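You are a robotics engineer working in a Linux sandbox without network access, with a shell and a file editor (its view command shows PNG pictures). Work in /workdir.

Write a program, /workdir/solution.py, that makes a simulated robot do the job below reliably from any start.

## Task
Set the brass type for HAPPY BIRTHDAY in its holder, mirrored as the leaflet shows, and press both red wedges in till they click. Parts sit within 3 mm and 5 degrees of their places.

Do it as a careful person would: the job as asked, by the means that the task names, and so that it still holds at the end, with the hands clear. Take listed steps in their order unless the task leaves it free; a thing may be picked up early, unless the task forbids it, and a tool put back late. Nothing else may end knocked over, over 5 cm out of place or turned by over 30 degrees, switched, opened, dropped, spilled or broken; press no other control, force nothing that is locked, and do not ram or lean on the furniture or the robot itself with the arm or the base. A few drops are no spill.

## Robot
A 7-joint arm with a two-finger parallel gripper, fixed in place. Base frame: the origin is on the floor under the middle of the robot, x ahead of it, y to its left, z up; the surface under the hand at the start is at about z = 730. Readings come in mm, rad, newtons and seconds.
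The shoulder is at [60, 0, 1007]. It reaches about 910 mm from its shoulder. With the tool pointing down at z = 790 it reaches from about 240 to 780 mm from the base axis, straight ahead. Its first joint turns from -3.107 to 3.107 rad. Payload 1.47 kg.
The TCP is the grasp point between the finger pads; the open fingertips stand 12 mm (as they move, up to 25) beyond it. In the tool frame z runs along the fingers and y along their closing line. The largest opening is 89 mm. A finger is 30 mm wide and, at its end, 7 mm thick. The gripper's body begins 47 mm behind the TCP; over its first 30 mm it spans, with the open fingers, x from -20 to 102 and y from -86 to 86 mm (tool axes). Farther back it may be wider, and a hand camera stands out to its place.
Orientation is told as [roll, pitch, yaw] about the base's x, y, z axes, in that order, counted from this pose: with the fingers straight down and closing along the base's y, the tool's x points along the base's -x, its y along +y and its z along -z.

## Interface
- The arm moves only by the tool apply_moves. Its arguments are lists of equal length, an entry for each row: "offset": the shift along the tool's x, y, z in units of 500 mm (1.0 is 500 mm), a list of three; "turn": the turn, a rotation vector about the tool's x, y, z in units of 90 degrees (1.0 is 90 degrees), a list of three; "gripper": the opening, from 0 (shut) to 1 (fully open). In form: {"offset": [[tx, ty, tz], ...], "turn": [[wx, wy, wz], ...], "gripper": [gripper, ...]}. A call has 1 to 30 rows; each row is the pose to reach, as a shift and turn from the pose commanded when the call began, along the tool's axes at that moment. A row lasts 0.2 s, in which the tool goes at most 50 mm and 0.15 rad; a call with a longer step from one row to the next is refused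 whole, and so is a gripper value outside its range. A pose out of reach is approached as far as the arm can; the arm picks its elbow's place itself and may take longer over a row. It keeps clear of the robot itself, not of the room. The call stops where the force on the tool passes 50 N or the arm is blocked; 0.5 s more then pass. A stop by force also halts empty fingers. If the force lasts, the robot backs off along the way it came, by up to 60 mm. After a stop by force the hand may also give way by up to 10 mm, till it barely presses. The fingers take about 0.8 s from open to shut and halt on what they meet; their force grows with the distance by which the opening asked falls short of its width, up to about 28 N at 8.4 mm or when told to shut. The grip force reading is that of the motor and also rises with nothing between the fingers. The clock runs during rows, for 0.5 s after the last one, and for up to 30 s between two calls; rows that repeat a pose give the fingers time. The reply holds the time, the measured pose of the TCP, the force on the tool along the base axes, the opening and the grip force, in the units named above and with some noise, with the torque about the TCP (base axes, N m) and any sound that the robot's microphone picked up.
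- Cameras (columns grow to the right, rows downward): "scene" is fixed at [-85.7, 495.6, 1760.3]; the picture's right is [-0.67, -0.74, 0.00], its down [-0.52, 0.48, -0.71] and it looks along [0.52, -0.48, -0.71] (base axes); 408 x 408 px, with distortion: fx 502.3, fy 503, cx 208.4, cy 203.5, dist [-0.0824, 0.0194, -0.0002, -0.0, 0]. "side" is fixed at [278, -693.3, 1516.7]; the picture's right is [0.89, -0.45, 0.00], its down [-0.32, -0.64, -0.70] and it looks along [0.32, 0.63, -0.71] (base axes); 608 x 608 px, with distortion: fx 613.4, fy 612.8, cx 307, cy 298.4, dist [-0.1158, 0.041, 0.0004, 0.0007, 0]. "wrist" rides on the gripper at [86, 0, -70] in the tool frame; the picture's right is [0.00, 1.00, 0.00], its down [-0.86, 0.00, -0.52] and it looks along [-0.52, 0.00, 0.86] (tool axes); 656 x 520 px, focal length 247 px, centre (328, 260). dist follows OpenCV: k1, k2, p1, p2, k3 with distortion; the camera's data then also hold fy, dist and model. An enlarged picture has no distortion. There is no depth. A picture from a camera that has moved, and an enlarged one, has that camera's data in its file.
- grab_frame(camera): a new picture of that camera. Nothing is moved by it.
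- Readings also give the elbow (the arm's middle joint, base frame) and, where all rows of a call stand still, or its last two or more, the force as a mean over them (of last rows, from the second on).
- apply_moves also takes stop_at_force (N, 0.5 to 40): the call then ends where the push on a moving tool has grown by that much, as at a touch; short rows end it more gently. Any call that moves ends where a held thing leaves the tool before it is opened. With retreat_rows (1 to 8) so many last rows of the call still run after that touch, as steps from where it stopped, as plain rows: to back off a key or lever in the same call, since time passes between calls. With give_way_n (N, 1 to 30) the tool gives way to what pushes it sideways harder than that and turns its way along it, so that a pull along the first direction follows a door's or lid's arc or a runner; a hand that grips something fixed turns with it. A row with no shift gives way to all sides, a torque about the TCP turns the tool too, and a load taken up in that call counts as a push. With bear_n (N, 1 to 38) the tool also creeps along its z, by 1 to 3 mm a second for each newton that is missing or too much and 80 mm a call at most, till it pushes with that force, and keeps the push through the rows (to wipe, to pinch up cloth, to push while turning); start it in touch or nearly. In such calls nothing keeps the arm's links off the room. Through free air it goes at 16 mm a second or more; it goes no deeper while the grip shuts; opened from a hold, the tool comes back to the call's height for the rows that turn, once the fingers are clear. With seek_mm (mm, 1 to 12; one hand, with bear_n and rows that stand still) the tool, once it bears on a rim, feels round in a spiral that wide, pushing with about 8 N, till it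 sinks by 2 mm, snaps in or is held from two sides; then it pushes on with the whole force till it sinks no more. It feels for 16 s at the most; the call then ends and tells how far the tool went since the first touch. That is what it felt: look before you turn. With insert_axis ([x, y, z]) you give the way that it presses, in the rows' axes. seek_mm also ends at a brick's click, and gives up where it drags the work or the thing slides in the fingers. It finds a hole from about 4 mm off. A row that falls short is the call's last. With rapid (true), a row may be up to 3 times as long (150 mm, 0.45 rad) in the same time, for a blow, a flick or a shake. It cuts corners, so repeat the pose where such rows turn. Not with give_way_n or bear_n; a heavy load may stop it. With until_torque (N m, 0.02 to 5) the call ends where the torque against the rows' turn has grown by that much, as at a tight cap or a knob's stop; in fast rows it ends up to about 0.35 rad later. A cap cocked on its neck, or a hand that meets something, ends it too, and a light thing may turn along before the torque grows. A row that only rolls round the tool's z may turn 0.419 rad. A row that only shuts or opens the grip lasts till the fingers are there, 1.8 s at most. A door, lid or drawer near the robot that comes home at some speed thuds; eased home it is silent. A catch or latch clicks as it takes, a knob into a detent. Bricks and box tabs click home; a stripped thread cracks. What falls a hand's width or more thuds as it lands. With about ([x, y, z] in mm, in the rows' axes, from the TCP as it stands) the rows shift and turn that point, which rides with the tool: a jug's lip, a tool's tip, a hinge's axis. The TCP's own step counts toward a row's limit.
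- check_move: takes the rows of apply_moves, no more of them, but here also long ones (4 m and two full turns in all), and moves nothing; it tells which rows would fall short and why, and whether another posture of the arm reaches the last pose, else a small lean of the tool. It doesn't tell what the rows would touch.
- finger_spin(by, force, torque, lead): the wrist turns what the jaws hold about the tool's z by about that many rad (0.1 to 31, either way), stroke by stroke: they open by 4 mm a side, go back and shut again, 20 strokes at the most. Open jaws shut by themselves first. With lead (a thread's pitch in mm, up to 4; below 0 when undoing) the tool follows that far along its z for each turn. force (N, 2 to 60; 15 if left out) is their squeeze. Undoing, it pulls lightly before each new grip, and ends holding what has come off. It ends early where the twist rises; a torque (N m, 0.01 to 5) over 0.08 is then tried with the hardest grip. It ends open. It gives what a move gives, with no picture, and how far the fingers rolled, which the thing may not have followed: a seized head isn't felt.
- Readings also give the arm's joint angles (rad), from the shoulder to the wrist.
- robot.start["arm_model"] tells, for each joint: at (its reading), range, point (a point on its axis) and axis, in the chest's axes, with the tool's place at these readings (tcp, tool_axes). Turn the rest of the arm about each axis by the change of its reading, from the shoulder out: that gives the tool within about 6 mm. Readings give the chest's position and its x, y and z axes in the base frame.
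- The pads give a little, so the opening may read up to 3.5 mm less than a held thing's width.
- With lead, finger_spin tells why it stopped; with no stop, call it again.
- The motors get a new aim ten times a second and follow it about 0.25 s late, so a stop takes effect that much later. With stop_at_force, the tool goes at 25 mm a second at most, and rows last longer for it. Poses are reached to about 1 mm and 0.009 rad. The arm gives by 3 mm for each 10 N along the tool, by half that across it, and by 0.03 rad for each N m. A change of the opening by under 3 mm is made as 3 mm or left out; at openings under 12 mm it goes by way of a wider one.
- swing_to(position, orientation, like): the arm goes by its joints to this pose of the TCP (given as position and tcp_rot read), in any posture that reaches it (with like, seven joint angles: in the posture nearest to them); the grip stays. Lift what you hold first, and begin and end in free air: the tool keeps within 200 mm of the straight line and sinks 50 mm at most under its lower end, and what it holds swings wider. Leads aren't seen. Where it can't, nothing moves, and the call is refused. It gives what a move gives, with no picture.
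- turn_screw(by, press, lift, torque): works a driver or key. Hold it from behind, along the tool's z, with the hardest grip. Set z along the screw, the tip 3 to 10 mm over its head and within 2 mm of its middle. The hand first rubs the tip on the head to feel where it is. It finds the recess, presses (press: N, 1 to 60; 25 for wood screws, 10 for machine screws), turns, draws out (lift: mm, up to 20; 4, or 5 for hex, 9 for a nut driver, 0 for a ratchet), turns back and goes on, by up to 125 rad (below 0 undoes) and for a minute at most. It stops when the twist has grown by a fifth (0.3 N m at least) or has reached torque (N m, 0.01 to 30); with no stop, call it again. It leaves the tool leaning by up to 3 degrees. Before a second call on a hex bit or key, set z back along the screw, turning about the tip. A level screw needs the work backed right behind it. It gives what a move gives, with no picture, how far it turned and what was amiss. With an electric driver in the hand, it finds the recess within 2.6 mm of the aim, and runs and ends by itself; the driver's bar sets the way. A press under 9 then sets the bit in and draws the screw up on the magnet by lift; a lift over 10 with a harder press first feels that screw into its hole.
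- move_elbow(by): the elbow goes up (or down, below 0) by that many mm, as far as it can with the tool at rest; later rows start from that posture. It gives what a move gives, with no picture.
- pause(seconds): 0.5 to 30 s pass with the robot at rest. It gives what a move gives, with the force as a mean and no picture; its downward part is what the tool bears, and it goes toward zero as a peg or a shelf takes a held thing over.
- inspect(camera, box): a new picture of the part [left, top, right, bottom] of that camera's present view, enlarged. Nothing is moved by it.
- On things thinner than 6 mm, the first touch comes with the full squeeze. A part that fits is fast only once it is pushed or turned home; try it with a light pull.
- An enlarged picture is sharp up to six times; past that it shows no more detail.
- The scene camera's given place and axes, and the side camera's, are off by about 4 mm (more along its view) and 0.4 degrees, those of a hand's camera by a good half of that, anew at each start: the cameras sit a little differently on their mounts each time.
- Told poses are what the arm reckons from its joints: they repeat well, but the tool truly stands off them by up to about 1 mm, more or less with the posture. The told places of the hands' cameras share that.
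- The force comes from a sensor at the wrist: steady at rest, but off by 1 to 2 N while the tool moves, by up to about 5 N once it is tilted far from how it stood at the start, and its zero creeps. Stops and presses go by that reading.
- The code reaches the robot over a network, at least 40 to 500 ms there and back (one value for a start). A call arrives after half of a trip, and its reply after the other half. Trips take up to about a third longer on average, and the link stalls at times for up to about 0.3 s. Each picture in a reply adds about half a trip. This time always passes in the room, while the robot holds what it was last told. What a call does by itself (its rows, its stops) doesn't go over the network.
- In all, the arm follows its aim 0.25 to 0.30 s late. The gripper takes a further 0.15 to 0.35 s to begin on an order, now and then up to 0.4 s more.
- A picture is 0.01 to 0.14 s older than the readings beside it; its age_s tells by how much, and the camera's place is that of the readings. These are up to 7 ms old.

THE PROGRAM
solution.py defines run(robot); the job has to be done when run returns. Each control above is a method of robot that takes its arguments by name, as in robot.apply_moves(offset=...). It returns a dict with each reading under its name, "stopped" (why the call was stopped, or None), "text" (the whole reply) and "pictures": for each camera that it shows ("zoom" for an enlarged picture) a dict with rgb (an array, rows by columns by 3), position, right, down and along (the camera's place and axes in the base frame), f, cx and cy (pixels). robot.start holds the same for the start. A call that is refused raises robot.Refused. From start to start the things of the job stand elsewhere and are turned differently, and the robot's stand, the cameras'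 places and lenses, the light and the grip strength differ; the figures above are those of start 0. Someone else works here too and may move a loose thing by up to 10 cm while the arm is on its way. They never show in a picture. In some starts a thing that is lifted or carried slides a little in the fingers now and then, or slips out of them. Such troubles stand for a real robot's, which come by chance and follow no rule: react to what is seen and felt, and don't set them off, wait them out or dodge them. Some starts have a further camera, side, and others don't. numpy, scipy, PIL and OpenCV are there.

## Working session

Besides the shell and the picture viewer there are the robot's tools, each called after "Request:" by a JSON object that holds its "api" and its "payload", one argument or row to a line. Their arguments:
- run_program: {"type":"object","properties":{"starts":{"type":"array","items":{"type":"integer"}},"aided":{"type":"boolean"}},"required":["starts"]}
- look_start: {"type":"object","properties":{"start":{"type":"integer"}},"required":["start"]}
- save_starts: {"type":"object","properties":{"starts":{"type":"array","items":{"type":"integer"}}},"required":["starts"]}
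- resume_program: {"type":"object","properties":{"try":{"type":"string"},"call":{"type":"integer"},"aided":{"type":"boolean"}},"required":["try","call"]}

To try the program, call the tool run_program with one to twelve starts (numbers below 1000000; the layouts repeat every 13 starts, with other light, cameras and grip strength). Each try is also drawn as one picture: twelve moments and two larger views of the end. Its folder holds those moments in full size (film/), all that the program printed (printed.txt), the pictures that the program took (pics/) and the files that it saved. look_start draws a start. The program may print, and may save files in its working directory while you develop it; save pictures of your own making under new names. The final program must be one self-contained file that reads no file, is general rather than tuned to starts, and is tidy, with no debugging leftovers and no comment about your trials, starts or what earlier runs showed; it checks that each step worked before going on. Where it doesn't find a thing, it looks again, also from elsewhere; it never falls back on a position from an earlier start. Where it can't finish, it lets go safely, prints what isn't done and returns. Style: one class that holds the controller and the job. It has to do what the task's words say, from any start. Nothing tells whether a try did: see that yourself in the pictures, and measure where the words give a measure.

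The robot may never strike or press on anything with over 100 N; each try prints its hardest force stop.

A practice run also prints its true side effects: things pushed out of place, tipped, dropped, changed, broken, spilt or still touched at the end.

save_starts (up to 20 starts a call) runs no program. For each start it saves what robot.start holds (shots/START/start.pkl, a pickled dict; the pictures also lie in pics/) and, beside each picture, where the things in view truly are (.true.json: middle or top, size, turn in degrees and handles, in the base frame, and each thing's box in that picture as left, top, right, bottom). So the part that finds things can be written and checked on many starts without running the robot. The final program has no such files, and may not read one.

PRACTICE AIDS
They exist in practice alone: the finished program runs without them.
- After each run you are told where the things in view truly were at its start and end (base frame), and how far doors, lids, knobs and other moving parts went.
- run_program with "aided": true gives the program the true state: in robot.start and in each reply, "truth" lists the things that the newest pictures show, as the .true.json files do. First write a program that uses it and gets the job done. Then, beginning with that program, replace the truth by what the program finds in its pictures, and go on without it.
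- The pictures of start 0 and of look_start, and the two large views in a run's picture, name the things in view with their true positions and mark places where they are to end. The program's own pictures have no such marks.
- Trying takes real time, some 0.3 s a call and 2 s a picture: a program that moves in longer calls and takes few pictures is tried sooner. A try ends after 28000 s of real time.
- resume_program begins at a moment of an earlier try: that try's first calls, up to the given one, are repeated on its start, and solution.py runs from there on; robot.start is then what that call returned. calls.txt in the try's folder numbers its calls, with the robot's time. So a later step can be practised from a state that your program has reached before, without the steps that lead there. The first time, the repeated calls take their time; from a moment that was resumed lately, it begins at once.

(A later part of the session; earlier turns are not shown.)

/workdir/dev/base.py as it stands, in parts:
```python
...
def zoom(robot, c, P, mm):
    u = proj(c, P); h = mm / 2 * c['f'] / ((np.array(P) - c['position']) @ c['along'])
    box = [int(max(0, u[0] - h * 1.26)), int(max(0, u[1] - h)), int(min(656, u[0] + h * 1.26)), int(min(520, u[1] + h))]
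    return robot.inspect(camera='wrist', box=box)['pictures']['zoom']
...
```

Request:
{"api": "run_program", "payload": {
  "starts": [957905,919582,358542,472449,906754,866611,306442,543329,800769,377607,228290,626508]
}}

```text
start 957905: the program ran to its end; ended at 657 s after 429 calls; force stops 0; side effects: none; picture: runs/042_start957905/film.png
truly, at the start (base frame, mm): star type middle [511.0, -305.0, 751.0], turned 174.0 degrees; letter h type middle [672.0, 153.0, 751.0], turned 13.0 degrees; letter a type middle [522.0, -403.0, 751.0], turned 10.0 degrees; letter p type middle [764.0, -278.0, 739.0], turned 179.0 degrees; letter p type middle [574.0, 122.0, 751.0], turned -154.0 degrees; letter y type middle [528.0, 181.0, 751.0], turned -58.0 degrees; star type middle [609.0, -431.0, 751.0], turned 118.0 degrees; letter b type middle [735.0, 70.0, 751.0], turned -28.0 degrees; letter i type middle [733.0, -321.0, 751.0], turned 138.0 degrees; letter r type middle [580.0, -343.0, 751.0], turned -27.0 degrees; letter t type middle [599.0, 63.0, 751.0], turned 137.0 degrees; letter h type middle [507.0, 94.0, 751.0], turned -127.0 degrees; letter d type middle [759.0, 168.0, 746.0], turned 131.0 degrees; letter a type middle [690.0, -284.0, 751.0], turned 80.0 degrees; letter y type middle [643.0, -251.0, 751.0], turned -55.0 degrees; locking wedge middle [610.0, 12.0, 746.0], turned -93.0 degrees
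truly, at the end (base frame, mm): star type middle [608.0, -50.0, 759.0], turned -90.0 degrees; letter h type middle [563.0, -109.0, 759.0], turned -90.0 degrees; letter a type middle [564.0, -67.0, 759.0], turned -90.0 degrees; letter p type middle [608.0, -93.0, 759.0], turned -90.0 degrees; letter p type middle [608.0, -111.0, 759.0], turned -90.0 degrees; letter y type middle [564.0, -46.0, 759.0], turned -90.0 degrees; star type middle [608.0, -177.0, 759.0], turned -90.0 degrees; letter b type middle [564.0, -181.0, 759.0], turned -90.0 degrees; letter i type middle [563.0, -165.0, 759.0], turned 90.0 degrees; letter r type middle [563.0, -149.0, 759.0], turned -90.0 degrees; letter t type middle [563.0, -129.0, 759.0], turned -90.0 degrees; letter h type middle [608.0, -153.0, 759.0], turned -90.0 degrees; letter d type middle [564.0, -88.0, 759.0], turned -90.0 degrees; letter a type middle [608.0, -131.0, 759.0], turned -90.0 degrees; letter y type middle [608.0, -73.0, 759.0], turned -90.0 degrees; locking wedge middle [608.0, -27.0, 757.0], turned 90.0 degrees
Both rows are set and locked.

start 919582: the program ran to its end; ended at 655 s after 412 calls; force stops 0; side effects: none; picture: runs/042_start919582/film.png
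truly, at the start (base frame, mm): star type middle [511.0, 50.0, 751.0], turned -55.0 degrees; letter h type middle [502.0, 471.0, 751.0], turned -78.0 degrees; letter a type middle [637.0, -204.0, 741.0], turned -125.0 degrees; letter p type middle [653.0, -33.0, 751.0], turned -137.0 degrees; letter p type middle [473.0, 378.0, 743.0], turned 86.0 degrees; letter y type middle [512.0, 335.0, 751.0], turned -9.0 degrees; star type middle [602.0, -160.0, 751.0], turned 27.0 degrees; letter b type middle [629.0, 315.0, 751.0], turned 43.0 degrees; letter i type middle [612.0, -8.0, 751.0], turned 158.0 degrees; letter r type middle [503.0, 198.0, 751.0], turned -45.0 degrees; letter t type middle [565.0, 341.0, 751.0], turned -3.0 degrees; letter h type middle [560.0, 406.0, 751.0], turned -115.0 degrees; letter d type middle [562.0, 450.0, 751.0], turned 94.0 degrees; letter a type middle [737.0, -4.0, 751.0], turned 42.0 degrees; letter y type middle [738.0, -68.0, 751.0], turned -179.0 degrees; locking wedge middle [737.0, 292.0, 746.0], turned 4.0 degrees
truly, at the end (base frame, mm): star type middle [608.0, 201.0, 759.0], turned -90.0 degrees; letter h type middle [608.0, 98.0, 759.0], turned -90.0 degrees; letter a type middle [564.0, 183.0, 759.0], turned -90.0 degrees; letter p type middle [608.0, 139.0, 759.0], turned -90.0 degrees; letter p type middle [608.0, 157.0, 759.0], turned -90.0 degrees; letter y type middle [564.0, 204.0, 759.0], turned -90.0 degrees; star type middle [607.0, 73.0, 759.0], turned 90.0 degrees; letter b type middle [563.0, 70.0, 759.0], turned -90.0 degrees; letter i type middle [564.0, 85.0, 759.0], turned -90.0 degrees; letter r type middle [563.0, 101.0, 759.0], turned -90.0 degrees; letter t type middle [563.0, 121.0, 759.0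], turned -90.0 degrees; letter h type middle [564.0, 141.0, 759.0], turned -90.0 degrees; letter d type middle [564.0, 162.0, 759.0], turned -90.0 degrees; letter a type middle [608.0, 119.0, 759.0], turned -90.0 degrees; letter y type middle [607.0, 177.0, 759.0], turned -90.0 degrees; locking wedge middle [564.0, 223.0, 757.0], turned 90.0 degrees
Both rows are set and locked.

start 358542: the program ran to its end; ended at 935 s after 617 calls; force stops 0; side effects: none; picture: runs/042_start358542/film.png
truly, at the start (base frame, mm): star type middle [705.0, -157.0, 751.0], turned -65.0 degrees; letter h type middle [637.0, 442.0, 751.0], turned -60.0 degrees; letter a type middle [520.0, 40.0, 741.0], turned 22.0 degrees; letter p type middle [644.0, 313.0, 751.0], turned -48.0 degrees; letter p type middle [745.0, 497.0, 739.0], turned -89.0 degrees; letter y type middle [550.0, 417.0, 751.0], turned -58.0 degrees; star type middle [559.0, -155.0, 751.0], turned 81.0 degrees; letter b type middle [723.0, 358.0, 751.0], turned 165.0 degrees; letter i type middle [706.0, -22.0, 751.0], turned -102.0 degrees; letter r type middle [549.0, 287.0, 751.0], turned -126.0 degrees; letter t type middle [784.0, 312.0, 751.0], turned 89.0 degrees; letter h type middle [788.0, 466.0, 751.0], turned -36.0 degrees; letter d type middle [562.0, 167.0, 751.0], turned 100.0 degrees; letter a type middle [772.0, -17.0, 751.0], turned 15.0 degrees; letter y type middle [647.0, -69.0, 751.0], turned 62.0 degrees; locking wedge middle [630.0, -13.0, 746.0], turned -87.0 degrees
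truly, at the end (base frame, mm): star type middle [658.0, 201.0, 759.0], turned -90.0 degrees; letter h type middle [613.0, 141.0, 759.0], turned -90.0 degrees; letter a type middle [614.0, 183.0, 759.0], turned -90.0 degrees; letter p type middle [658.0, 139.0, 759.0], turned -90.0 degrees; letter p type middle [658.0, 157.0, 759.0], turned -90.0 degrees; letter y type middle [614.0, 204.0, 759.0], turned -90.0 degrees; star type middle [657.0, 74.0, 759.0], turned 90.0 degrees; letter b type middle [614.0, 70.0, 759.0], turned -90.0 degrees; letter i type middle [613.0, 86.0, 759.0], turned -90.0 degrees; letter r type middle [613.0, 102.0, 759.0], turned -90.0 degrees; letter t type middle [613.0, 121.0, 759.0], turned -90.0 degrees; letter h type middle [657.0, 98.0, 759.0], turned -90.0 degrees; letter d type middle [613.0, 162.0, 759.0], turned -90.0 degrees; letter a type middle [658.0, 119.0, 759.0], turned -90.0 degrees; letter y type middle [658.0, 177.0, 759.0], turned -90.0 degrees; locking wedge middle [614.0, 223.0, 757.0], turned -90.0 degrees
Starting afresh: the arm stopped on its way (stopped in row 18: the held thing left the tool; the commanded pose is now the measured one).
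Starting afresh: the part slipped out of the fingers.
Starting afresh: the arm stopped on its way (stopped in row 1: the held thing left the tool; the commanded pose is now the measured one).
Both rows are set and locked.

start 472449: the program ran to its end; ended at 893 s after 600 calls; force stops 0; side effects: none; picture: runs/042_start472449/film.png
truly, at the start (base frame, mm): star type middle [470.0, -44.0, 743.0], turned -106.0 degrees; letter h type middle [466.0, 76.0, 743.0], turned 94.0 degrees; letter a type middle [604.0, -215.0, 741.0], turned -33.0 degrees; letter p type middle [629.0, -72.0, 751.0], turned 105.0 degrees; letter p type middle [580.0, 402.0, 751.0], turned 156.0 degrees; letter y type middle [505.0, 334.0, 751.0], turned 165.0 degrees; star type middle [567.0, -110.0, 751.0], turned 180.0 degrees; letter b type middle [660.0, 278.0, 751.0], turned -173.0 degrees; letter i type middle [737.0, -9.0, 751.0], turned -149.0 degrees; letter r type middle [684.0, -105.0, 751.0], turned 36.0 degrees; letter t type middle [707.0, 346.0, 751.0], turned -50.0 degrees; letter h type middle [510.0, 170.0, 751.0], turned -97.0 degrees; letter d type middle [563.0, 451.0, 751.0], turned -96.0 degrees; letter a type middle [675.0, -19.0, 751.0], turned -125.0 degrees; letter y type middle [580.0, -49.0, 751.0], turned -51.0 degrees; locking wedge middle [742.0, 277.0, 746.0], turned -32.0 degrees
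truly, at the end (base frame, mm): star type middle [608.0, 201.0, 759.0], turned -90.0 degrees; letter h type middle [564.0, 141.0, 759.0], turned -90.0 degrees; letter a type middle [563.0, 183.0, 759.0], turned -90.0 degrees; letter p type middle [608.0, 139.0, 759.0], turned -90.0 degrees; letter p type middle [608.0, 157.0, 759.0], turned -90.0 degrees; letter y type middle [608.0, 177.0, 759.0], turned -90.0 degrees; star type middle [608.0, 73.0, 759.0], turned -90.0 degrees; letter b type middle [564.0, 70.0, 759.0], turned -90.0 degrees; letter i type middle [563.0, 85.0, 759.0], turned 90.0 degrees; letter r type middle [563.0, 101.0, 759.0], turned -90.0 degrees; letter t type middle [564.0, 121.0, 759.0], turned -90.0 degrees; letter h type middle [608.0, 98.0, 759.0], turned -90.0 degrees; letter d type middle [564.0, 162.0, 759.0], turned -90.0 degrees; letter a type middle [608.0, 119.0, 759.0], turned -90.0 degrees; letter y type middle [563.0, 204.0, 759.0], turned -90.0 degrees; locking wedge middle [564.0, 223.0, 757.0], turned -90.0 degrees
Starting afresh: the part slipped out of the fingers.
Starting afresh: the arm stopped on its way (stopped in row 11: the held thing left the tool; the commanded pose is now the measured one).
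Both rows are set and locked.

start 906754: the program ran to its end; ended at 1050 s after 759 calls; force stops 0; side effects: none; picture: runs/042_start906754/film.png
truly, at the start (base frame, mm): star type middle [482.0, -119.0, 747.0], turned -49.0 degrees; letter h type middle [498.0, 174.0, 751.0], turned -164.0 degrees; letter a type middle [481.0, 1.0, 746.0], turned -53.0 degrees; letter p type middle [655.0, -148.0, 751.0], turned 80.0 degrees; letter p type middle [621.0, 257.0, 751.0], turned -86.0 degrees; letter y type middle [758.0, 287.0, 746.0], turned 114.0 degrees; star type middle [542.0, -249.0, 751.0], turned -89.0 degrees; letter b type middle [606.0, 130.0, 751.0], turned -124.0 degrees; letter i type middle [605.0, -173.0, 751.0], turned 162.0 degrees; letter r type middle [472.0, -242.0, 740.0], turned -148.0 degrees; letter t type middle [652.0, 134.0, 751.0], turned 74.0 degrees; letter h type middle [737.0, 232.0, 751.0], turned 74.0 degrees; letter d type middle [561.0, 307.0, 751.0], turned 113.0 degrees; letter a type middle [611.0, -133.0, 751.0], turned 180.0 degrees; letter y type middle [678.0, -222.0, 751.0], turned -146.0 degrees; locking wedge middle [700.0, 149.0, 746.0], turned 112.0 degrees
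truly, at the end (base frame, mm): star type middle [608.0, 51.0, 759.0], turned -90.0 degrees; letter h type middle [608.0, -53.0, 759.0], turned -90.0 degrees; letter a type middle [564.0, 33.0, 759.0], turned -90.0 degrees; letter p type middle [608.0, 7.0, 759.0], turned -90.0 degrees; letter p type middle [607.0, -11.0, 759.0], turned -90.0 degrees; letter y type middle [608.0, 27.0, 759.0], turned -90.0 degrees; star type middle [608.0, -77.0, 759.0], turned -90.0 degrees; letter b type middle [564.0, -80.0, 759.0], turned -90.0 degrees; letter i type middle [563.0, -65.0, 759.0], turned 90.0 degrees; letter r type middle [564.0, -49.0, 759.0], turned -90.0 degrees; letter t type middle [564.0, -29.0, 759.0], turned -90.0 degrees; letter h type middle [564.0, -9.0, 759.0], turned -90.0 degrees; letter d type middle [564.0, 12.0, 759.0], turned -90.0 degrees; letter a type middle [608.0, -31.0, 759.0], turned -90.0 degrees; letter y type middle [563.0, 54.0, 759.0], turned -90.0 degrees; locking wedge middle [564.0, 73.0, 757.0], turned 90.0 degrees
Starting afresh: the arm stopped on its way (stopped in row 1: the held thing left the tool; the commanded pose is now the measured one).
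Starting afresh: the arm stopped on its way (stopped in row 5: the held thing left the tool; the commanded pose is now the measured one).
Starting afresh: the arm stopped on its way (stopped in row 5: the held thing left the tool; the commanded pose is now the measured one).
Starting afresh: the arm stopped on its way (stopped in row 1: the held thing left the tool; the commanded pose is now the measured one).
Starting afresh: the part slipped out of the fingers.
Both rows are set and locked.

start 866611: the program ran to its end; ended at 839 s after 585 calls; force stops 0; side effects: none; picture: runs/042_start866611/film.png
truly, at the start (base frame, mm): star type middle [501.0, -215.0, 751.0], turned -13.0 degrees; letter h type middle [512.0, 301.0, 751.0], turned -80.0 degrees; letter a type middle [571.0, -229.0, 751.0], turned -68.0 degrees; letter p type middle [637.0, -65.0, 751.0], turned 172.0 degrees; letter p type middle [566.0, 410.0, 751.0], turned -87.0 degrees; letter y type middle [469.0, 404.0, 743.0], turned 112.0 degrees; star type middle [516.0, -168.0, 751.0], turned -79.0 degrees; letter b type middle [743.0, 315.0, 751.0], turned 148.0 degrees; letter i type middle [708.0, -70.0, 751.0], turned 95.0 degrees; letter r type middle [768.0, -178.0, 743.0], turned -97.0 degrees; letter t type middle [665.0, 220.0, 751.0], turned -140.0 degrees; letter h type middle [724.0, 417.0, 751.0], turned 74.0 degrees; letter d type middle [646.0, 447.0, 740.0], turned -171.0 degrees; letter a type middle [585.0, -40.0, 751.0], turned 106.0 degrees; letter y type middle [568.0, -88.0, 751.0], turned 157.0 degrees; locking wedge middle [709.0, 252.0, 746.0], turned 86.0 degrees
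truly, at the end (base frame, mm): star type middle [608.0, 151.0, 759.0], turned -90.0 degrees; letter h type middle [563.0, 91.0, 759.0], turned -90.0 degrees; letter a type middle [563.0, 133.0, 759.0], turned -90.0 degrees; letter p type middle [608.0, 107.0, 759.0], turned -90.0 degrees; letter p type middle [608.0, 89.0, 759.0], turned -90.0 degrees; letter y type middle [564.0, 154.0, 759.0], turned -90.0 degrees; star type middle [608.0, 23.0, 759.0], turned 90.0 degrees; letter b type middle [563.0, 20.0, 759.0], turned -90.0 degrees; letter i type middle [564.0, 35.0, 759.0], turned 90.0 degrees; letter r type middle [563.0, 51.0, 759.0], turned -90.0 degrees; letter t type middle [563.0, 71.0, 759.0], turned -90.0 degrees; letter h type middle [608.0, 48.0, 759.0], turned -90.0 degrees; letter d type middle [563.0, 112.0, 759.0], turned -90.0 degrees; letter a type middle [608.0, 69.0, 759.0], turned -90.0 degrees; letter y type middle [608.0, 127.0, 759.0], turned -90.0 degrees; locking wedge middle [564.0, 173.0, 757.0], turned 90.0 degrees
Starting afresh: the arm stopped on its way (stopped in row 17: the held thing left the tool; the commanded pose is now the measured one).
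Starting afresh: the part slipped out of the fingers.
Both rows are set and locked.

start 306442: the program ran to its end; ended at 803 s after 512 calls; force stops 0; side effects: none; picture: runs/042_start306442/film.png
truly, at the start (base frame, mm): star type middle [626.0, -159.0, 751.0], turned 81.0 degrees; letter h type middle [463.0, 103.0, 740.0], turned 17.0 degrees; letter a type middle [554.0, -224.0, 751.0], turned 10.0 degrees; letter p type middle [586.0, -37.0, 751.0], turned 5.0 degrees; letter p type middle [710.0, 354.0, 751.0], turned -71.0 degrees; letter y type middle [668.0, 392.0, 751.0], turned 13.0 degrees; star type middle [567.0, -139.0, 751.0], turned -48.0 degrees; letter b type middle [700.0, 315.0, 751.0], turned -92.0 degrees; letter i type middle [655.0, -73.0, 751.0], turned -140.0 degrees; letter r type middle [488.0, -244.0, 742.0], turned -103.0 degrees; letter t type middle [578.0, 237.0, 751.0], turned 178.0 degrees; letter h type middle [578.0, 401.0, 751.0], turned 27.0 degrees; letter d type middle [504.0, 201.0, 751.0], turned 7.0 degrees; letter a type middle [762.0, 245.0, 741.0], turned -178.0 degrees; letter y type middle [764.0, -70.0, 740.0], turned 122.0 degrees; locking wedge middle [626.0, 273.0, 746.0], turned -13.0 degrees
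truly, at the end (base frame, mm): star type middle [608.0, 23.0, 759.0], turned 90.0 degrees; letter h type middle [563.0, 91.0, 759.0], turned -90.0 degrees; letter a type middle [608.0, 69.0, 759.0], turned -90.0 degrees; letter p type middle [608.0, 107.0, 759.0], turned -90.0 degrees; letter p type middle [608.0, 89.0, 759.0], turned -90.0 degrees; letter y type middle [608.0, 127.0, 759.0], turned -90.0 degrees; star type middle [608.0, 151.0, 759.0], turned -90.0 degrees; letter b type middle [563.0, 20.0, 759.0], turned -90.0 degrees; letter i type middle [563.0, 35.0, 759.0], turned -90.0 degrees; letter r type middle [564.0, 51.0, 759.0], turned -90.0 degrees; letter t type middle [563.0, 71.0, 759.0], turned -90.0 degrees; letter h type middle [608.0, 48.0, 759.0], turned -90.0 degrees; letter d type middle [563.0, 112.0, 759.0], turned -90.0 degrees; letter a type middle [563.0, 133.0, 759.0], turned -90.0 degrees; letter y type middle [563.0, 154.0, 759.0], turned -90.0 degrees; locking wedge middle [608.0, 173.0, 757.0], turned 90.0 degrees
Both rows are set and locked.

start 543329: the program ran to its end; ended at 853 s after 453 calls; force stops 0; side effects: none; picture: runs/042_start543329/film.png
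truly, at the start (base frame, mm): star type middle [602.0, -273.0, 751.0], turned -165.0 degrees; letter h type middle [474.0, 97.0, 740.0], turned -102.0 degrees; letter a type middle [480.0, -226.0, 746.0], turned -81.0 degrees; letter p type middle [731.0, -174.0, 751.0], turned 178.0 degrees; letter p type middle [484.0, 199.0, 747.0], turned -62.0 degrees; letter y type middle [609.0, 388.0, 746.0], turned 178.0 degrees; star type middle [507.0, -316.0, 743.0], turned 178.0 degrees; letter b type middle [705.0, 253.0, 751.0], turned -148.0 degrees; letter i type middle [581.0, -109.0, 751.0], turned -179.0 degrees; letter r type middle [529.0, -166.0, 751.0], turned -100.0 degrees; letter t type middle [664.0, 263.0, 751.0], turned 23.0 degrees; letter h type middle [534.0, 225.0, 751.0], turned 21.0 degrees; letter d type middle [650.0, 360.0, 751.0], turned -111.0 degrees; letter a type middle [671.0, -170.0, 751.0], turned 100.0 degrees; letter y type middle [718.0, -99.0, 751.0], turned -141.0 degrees; locking wedge middle [657.0, -83.0, 746.0], turned 4.0 degrees
truly, at the end (base frame, mm): star type middle [607.0, -27.0, 759.0], turned 90.0 degrees; letter h type middle [564.0, 41.0, 759.0], turned -90.0 degrees; letter a type middle [563.0, 83.0, 759.0], turned -90.0 degrees; letter p type middle [608.0, 38.0, 759.0], turned -90.0 degrees; letter p type middle [608.0, 57.0, 759.0], turned -90.0 degrees; letter y type middle [564.0, 104.0, 759.0], turned -90.0 degrees; star type middle [608.0, 100.0, 759.0], turned -90.0 degrees; letter b type middle [564.0, -31.0, 759.0], turned -90.0 degrees; letter i type middle [564.0, -15.0, 759.0], turned -90.0 degrees; letter r type middle [564.0, 1.0, 759.0], turned -90.0 degrees; letter t type middle [564.0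, 21.0, 759.0], turned -90.0 degrees; letter h type middle [608.0, -3.0, 759.0], turned -90.0 degrees; letter d type middle [564.0, 61.0, 759.0], turned -90.0 degrees; letter a type middle [608.0, 18.0, 759.0], turned -90.0 degrees; letter y type middle [608.0, 76.0, 759.0], turned -90.0 degrees; locking wedge middle [608.0, 123.0, 757.0], turned -90.0 degrees
Both rows are set and locked.

start 800769: the program ran to its end; ended at 1019 s after 618 calls; force stops 0; side effects: none; picture: runs/042_start800769/film.png
truly, at the start (base frame, mm): star type middle [532.0, 148.0, 746.0], turned -86.0 degrees; letter h type middle [560.0, 285.0, 751.0], turned -20.0 degrees; letter a type middle [670.0, -166.0, 751.0], turned -67.0 degrees; letter p type middle [665.0, -36.0, 751.0], turned 79.0 degrees; letter p type middle [556.0, 194.0, 751.0], turned 144.0 degrees; letter y type middle [582.0, 392.0, 751.0], turned -19.0 degrees; star type middle [530.0, 85.0, 746.0], turned -59.0 degrees; letter b type middle [746.0, 326.0, 751.0], turned 3.0 degrees; letter i type middle [783.0, -60.0, 751.0], turned 119.0 degrees; letter r type middle [532.0, -144.0, 746.0], turned -135.0 degrees; letter t type middle [638.0, 306.0, 751.0], turned 13.0 degrees; letter h type middle [592.0, 474.0, 751.0], turned 35.0 degrees; letter d type middle [677.0, 482.0, 748.0], turned 147.0 degrees; letter a type middle [702.0, 22.0, 751.0], turned 9.0 degrees; letter y type middle [617.0, -23.0, 751.0], turned 178.0 degrees; locking wedge middle [652.0, 7.0, 746.0], turned 16.0 degrees
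truly, at the end (base frame, mm): star type middle [658.0, 73.0, 759.0], turned 90.0 degrees; letter h type middle [614.0, 141.0, 759.0], turned -90.0 degrees; letter a type middle [615.0, 183.0, 759.0], turned -90.0 degrees; letter p type middle [658.0, 139.0, 759.0], turned -90.0 degrees; letter p type middle [658.0, 157.0, 759.0], turned -90.0 degrees; letter y type middle [658.0, 177.0, 759.0], turned -90.0 degrees; star type middle [659.0, 201.0, 759.0], turned 90.0 degrees; letter b type middle [614.0, 70.0, 759.0], turned -90.0 degrees; letter i type middle [614.0, 85.0, 759.0], turned -90.0 degrees; letter r type middle [614.0, 101.0, 759.0], turned -90.0 degrees; letter t type middle [614.0, 121.0, 759.0], turned -90.0 degrees; letter h type middle [658.0, 97.0, 759.0], turned -90.0 degrees; letter d type middle [614.0, 162.0, 759.0], turned -90.0 degrees; letter a type middle [658.0, 119.0, 759.0], turned -90.0 degrees; letter y type middle [614.0, 204.0, 759.0], turned -90.0 degrees; locking wedge middle [659.0, 223.0, 757.0], turned 90.0 degrees
Starting afresh: the arm stopped on its way (stopped in row 17: the held thing left the tool; the commanded pose is now the measured one).
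Starting afresh: the arm stopped on its way (stopped in row 4: the held thing left the tool; the commanded pose is now the measured one).
Starting afresh: the arm stopped on its way (stopped in row 5: the held thing left the tool; the commanded pose is now the measured one).
Both rows are set and locked.

start 377607: the program ran to its end; ended at 525 s after 349 calls; force stops 0; side effects: none; picture: runs/042_start377607/film.png
truly, at the start (base frame, mm): star type middle [718.0, -208.0, 751.0], turned 46.0 degrees; letter h type middle [628.0, 327.0, 751.0], turned 171.0 degrees; letter a type middle [561.0, -268.0, 751.0], turned -41.0 degrees; letter p type middle [678.0, -90.0, 751.0], turned 25.0 degrees; letter p type middle [498.0, 124.0, 751.0], turned 48.0 degrees; letter y type middle [620.0, 371.0, 751.0], turned -1.0 degrees; star type middle [510.0, -201.0, 751.0], turned 50.0 degrees; letter b type middle [569.0, 206.0, 751.0], turned 178.0 degrees; letter i type middle [660.0, -166.0, 751.0], turned -25.0 degrees; letter r type middle [510.0, -98.0, 751.0], turned 11.0 degrees; letter t type middle [732.0, 213.0, 751.0], turned -26.0 degrees; letter h type middle [509.0, 58.0, 751.0], turned -57.0 degrees; letter d type middle [739.0, 271.0, 751.0], turned -173.0 degrees; letter a type middle [713.0, -136.0, 751.0], turned -146.0 degrees; letter y type middle [585.0, -142.0, 751.0], turned 0.0 degrees; locking wedge middle [657.0, 160.0, 746.0], turned -93.0 degrees
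truly, at the end (base frame, mm): star type middle [608.0, 101.0, 759.0], turned 90.0 degrees; letter h type middle [608.0, -3.0, 759.0], turned -90.0 degrees; letter a type middle [608.0, 19.0, 759.0], turned -90.0 degrees; letter p type middle [607.0, 39.0, 759.0], turned -90.0 degrees; letter p type middle [608.0, 57.0, 759.0], turned -90.0 degrees; letter y type middle [608.0, 77.0, 759.0], turned -90.0 degrees; star type middle [608.0, -27.0, 759.0], turned 90.0 degrees; letter b type middle [564.0, -30.0, 759.0], turned -90.0 degrees; letter i type middle [563.0, -15.0, 759.0], turned -90.0 degrees; letter r type middle [564.0, 1.0, 759.0], turned -90.0 degrees; letter t type middle [564.0, 21.0, 759.0], turned -90.0 degrees; letter h type middle [564.0, 41.0, 759.0], turned -90.0 degrees; letter d type middle [563.0, 62.0, 759.0], turned -90.0 degrees; letter a type middle [563.0, 83.0, 759.0], turned -90.0 degrees; letter y type middle [563.0, 105.0, 759.0], turned -89.0 degrees; locking wedge middle [608.0, 123.0, 757.0], turned -90.0 degrees
Both rows are set and locked.

start 228290: the program ran to its end; ended at 794 s after 500 calls; force stops 0; side effects: none; picture: runs/042_start228290/film.png
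truly, at the start (base frame, mm): star type middle [499.0, -149.0, 751.0], turned 104.0 degrees; letter h type middle [534.0, 367.0, 751.0], turned -125.0 degrees; letter a type middle [589.0, -224.0, 751.0], turned 132.0 degrees; letter p type middle [635.0, -30.0, 751.0], turned -110.0 degrees; letter p type middle [508.0, 175.0, 751.0], turned -63.0 degrees; letter y type middle [732.0, 450.0, 743.0], turned 168.0 degrees; star type middle [695.0, -145.0, 751.0], turned 88.0 degrees; letter b type middle [700.0, 315.0, 751.0], turned -92.0 degrees; letter i type middle [693.0, -29.0, 751.0], turned 89.0 degrees; letter r type middle [519.0, -66.0, 751.0], turned -6.0 degrees; letter t type middle [690.0, 269.0, 751.0], turned 107.0 degrees; letter h type middle [639.0, 456.0, 740.0], turned 70.0 degrees; letter d type middle [670.0, 453.0, 740.0], turned -85.0 degrees; letter a type middle [716.0, -82.0, 751.0], turned 117.0 degrees; letter y type middle [620.0, -125.0, 751.0], turned 5.0 degrees; locking wedge middle [613.0, 273.0, 746.0], turned 31.0 degrees
truly, at the end (base frame, mm): star type middle [608.0, 151.0, 759.0], turned 90.0 degrees; letter h type middle [608.0, 48.0, 759.0], turned -90.0 degrees; letter a type middle [564.0, 133.0, 759.0], turned -90.0 degrees; letter p type middle [608.0, 89.0, 759.0], turned -90.0 degrees; letter p type middle [608.0, 107.0, 759.0], turned -90.0 degrees; letter y type middle [564.0, 154.0, 759.0], turned -90.0 degrees; star type middle [607.0, 24.0, 759.0], turned -90.0 degrees; letter b type middle [564.0, 20.0, 759.0], turned -90.0 degrees; letter i type middle [563.0, 36.0, 759.0], turned 90.0 degrees; letter r type middle [564.0, 52.0, 759.0], turned -90.0 degrees; letter t type middle [564.0, 71.0, 759.0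], turned -90.0 degrees; letter h type middle [564.0, 91.0, 759.0], turned -90.0 degrees; letter d type middle [564.0, 112.0, 759.0], turned -90.0 degrees; letter a type middle [608.0, 69.0, 759.0], turned -90.0 degrees; letter y type middle [608.0, 127.0, 759.0], turned -90.0 degrees; locking wedge middle [608.0, 173.0, 757.0], turned 89.0 degrees
Both rows are set and locked.

start 626508: the program ran to its end; ended at 903 s after 519 calls; force stops 0; side effects: none; picture: runs/042_start626508/film.png
truly, at the start (base frame, mm): star type middle [766.0, -255.0, 743.0], turned -97.0 degrees; letter h type middle [498.0, 253.0, 751.0], turned 126.0 degrees; letter a type middle [566.0, -270.0, 751.0], turned -116.0 degrees; letter p type middle [624.0, -77.0, 751.0], turned 95.0 degrees; letter p type middle [584.0, 386.0, 747.0], turned 28.0 degrees; letter y type middle [511.0, 151.0, 751.0], turned -147.0 degrees; star type middle [512.0, -91.0, 751.0], turned -23.0 degrees; letter b type middle [655.0, 223.0, 751.0], turned 94.0 degrees; letter i type middle [757.0, -133.0, 736.0], turned 180.0 degrees; letter r type middle [476.0, -227.0, 740.0], turned 47.0 degrees; letter t type middle [736.0, 170.0, 751.0], turned -147.0 degrees; letter h type middle [531.0, 361.0, 751.0], turned -1.0 degrees; letter d type middle [715.0, 331.0, 751.0], turned -117.0 degrees; letter a type middle [610.0, 205.0, 751.0], turned 40.0 degrees; letter y type middle [620.0, -175.0, 751.0], turned 5.0 degrees; locking wedge middle [755.0, -78.0, 737.0], turned 2.0 degrees
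truly, at the end (base frame, mm): star type middle [608.0, 100.0, 759.0], turned 90.0 degrees; letter h type middle [564.0, 41.0, 759.0], turned -90.0 degrees; letter a type middle [564.0, 83.0, 759.0], turned -90.0 degrees; letter p type middle [607.0, 39.0, 759.0], turned -90.0 degrees; letter p type middle [608.0, 57.0, 759.0], turned -90.0 degrees; letter y type middle [563.0, 104.0, 759.0], turned -90.0 degrees; star type middle [608.0, -27.0, 759.0], turned 90.0 degrees; letter b type middle [564.0, -31.0, 759.0], turned -90.0 degrees; letter i type middle [564.0, -15.0, 759.0], turned 90.0 degrees; letter r type middle [564.0, 1.0, 759.0], turned -90.0 degrees; letter t type middle [564.0, 21.0, 759.0], turned -90.0 degrees; letter h type middle [608.0, -3.0, 759.0], turned -90.0 degrees; letter d type middle [563.0, 62.0, 759.0], turned -90.0 degrees; letter a type middle [608.0, 19.0, 759.0], turned -90.0 degrees; letter y type middle [608.0, 77.0, 759.0], turned -90.0 degrees; locking wedge middle [564.0, 123.0, 757.0], turned -90.0 degrees
Both rows are set and locked.
```

View /workdir/runs/042_start906754/film.png

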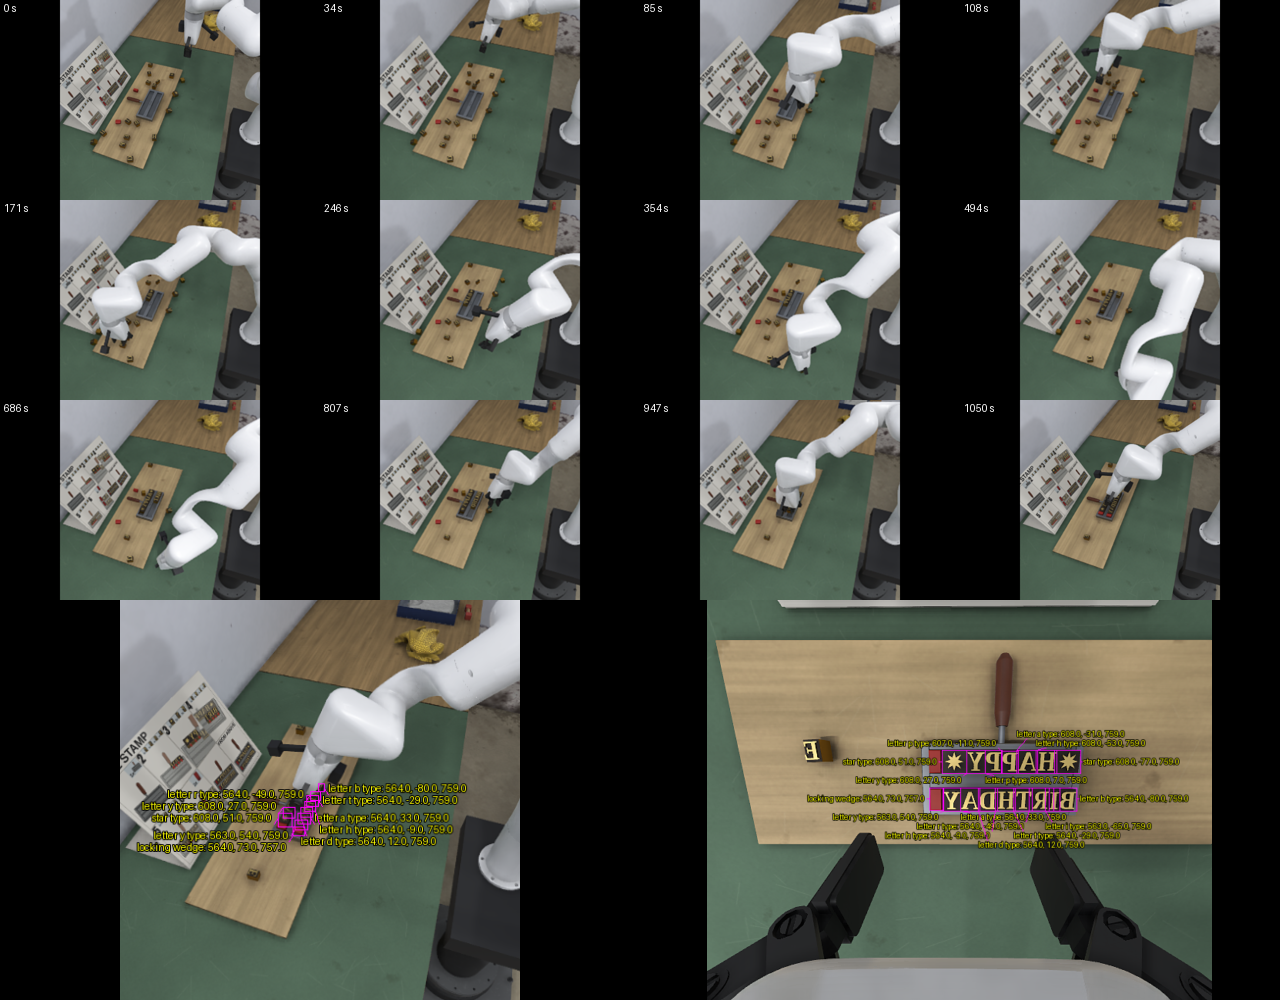

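```bash
cd /workdir && ls runs/042_start906754 runs/042_start906754/film; ls runs/042_start906754/pics | tail -6; ls runs/042_start906754/pics | wc -l; cmp solution.py /tmp/solution_v36.py && echo same; df -h /workdir | tail -1
```

```text
runs/042_start906754:
calls.txt
film
film.png
pics
printed.txt
solution.py

runs/042_start906754/film:
00_0s.png
01_34s.png
02_85s.png
03_108s.png
04_171s.png
05_246s.png
06_354s.png
07_494s.png
08_686s.png
09_807s.png
10_947s.png
11_1050s.png
803_zoom.json
803_zoom.png
810_zoom.json
810_zoom.png
813_zoom.json
813_zoom.png
694
same
/dev/vda        252G   15G   67G  18% /
```

```bash
cd /workdir && python - <<'E'
import glob,cv2,numpy as np,os
ims=[]
for d in sorted(glob.glob('runs/042_*')):
    f=max(glob.glob(d+'/pics/*zoom.png'),key=lambda p:int(os.path.basename(p).split('_')[0]))
    im=cv2.resize(cv2.imread(f),(480,330)); cv2.putText(im,d[14:]+' '+os.path.basename(f),(4,16),0,.5,(255,255,255),1); ims.append(im)
cv2.imwrite('/tmp/ends.jpg',np.vstack([np.hstack(ims[i:i+3]) for i in range(0,12,3)]))
E
cat runs/042_*/printed.txt | sed 's/row [0-9]*/row N/' | sort | uniq -c
```

```text
     12 Both rows are set and locked.
     11 Starting afresh: the arm stopped on its way (stopped in row N: the held thing left the tool; the commanded pose is now the measured one).
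      4 Starting afresh: the part slipped out of the fingers.
```

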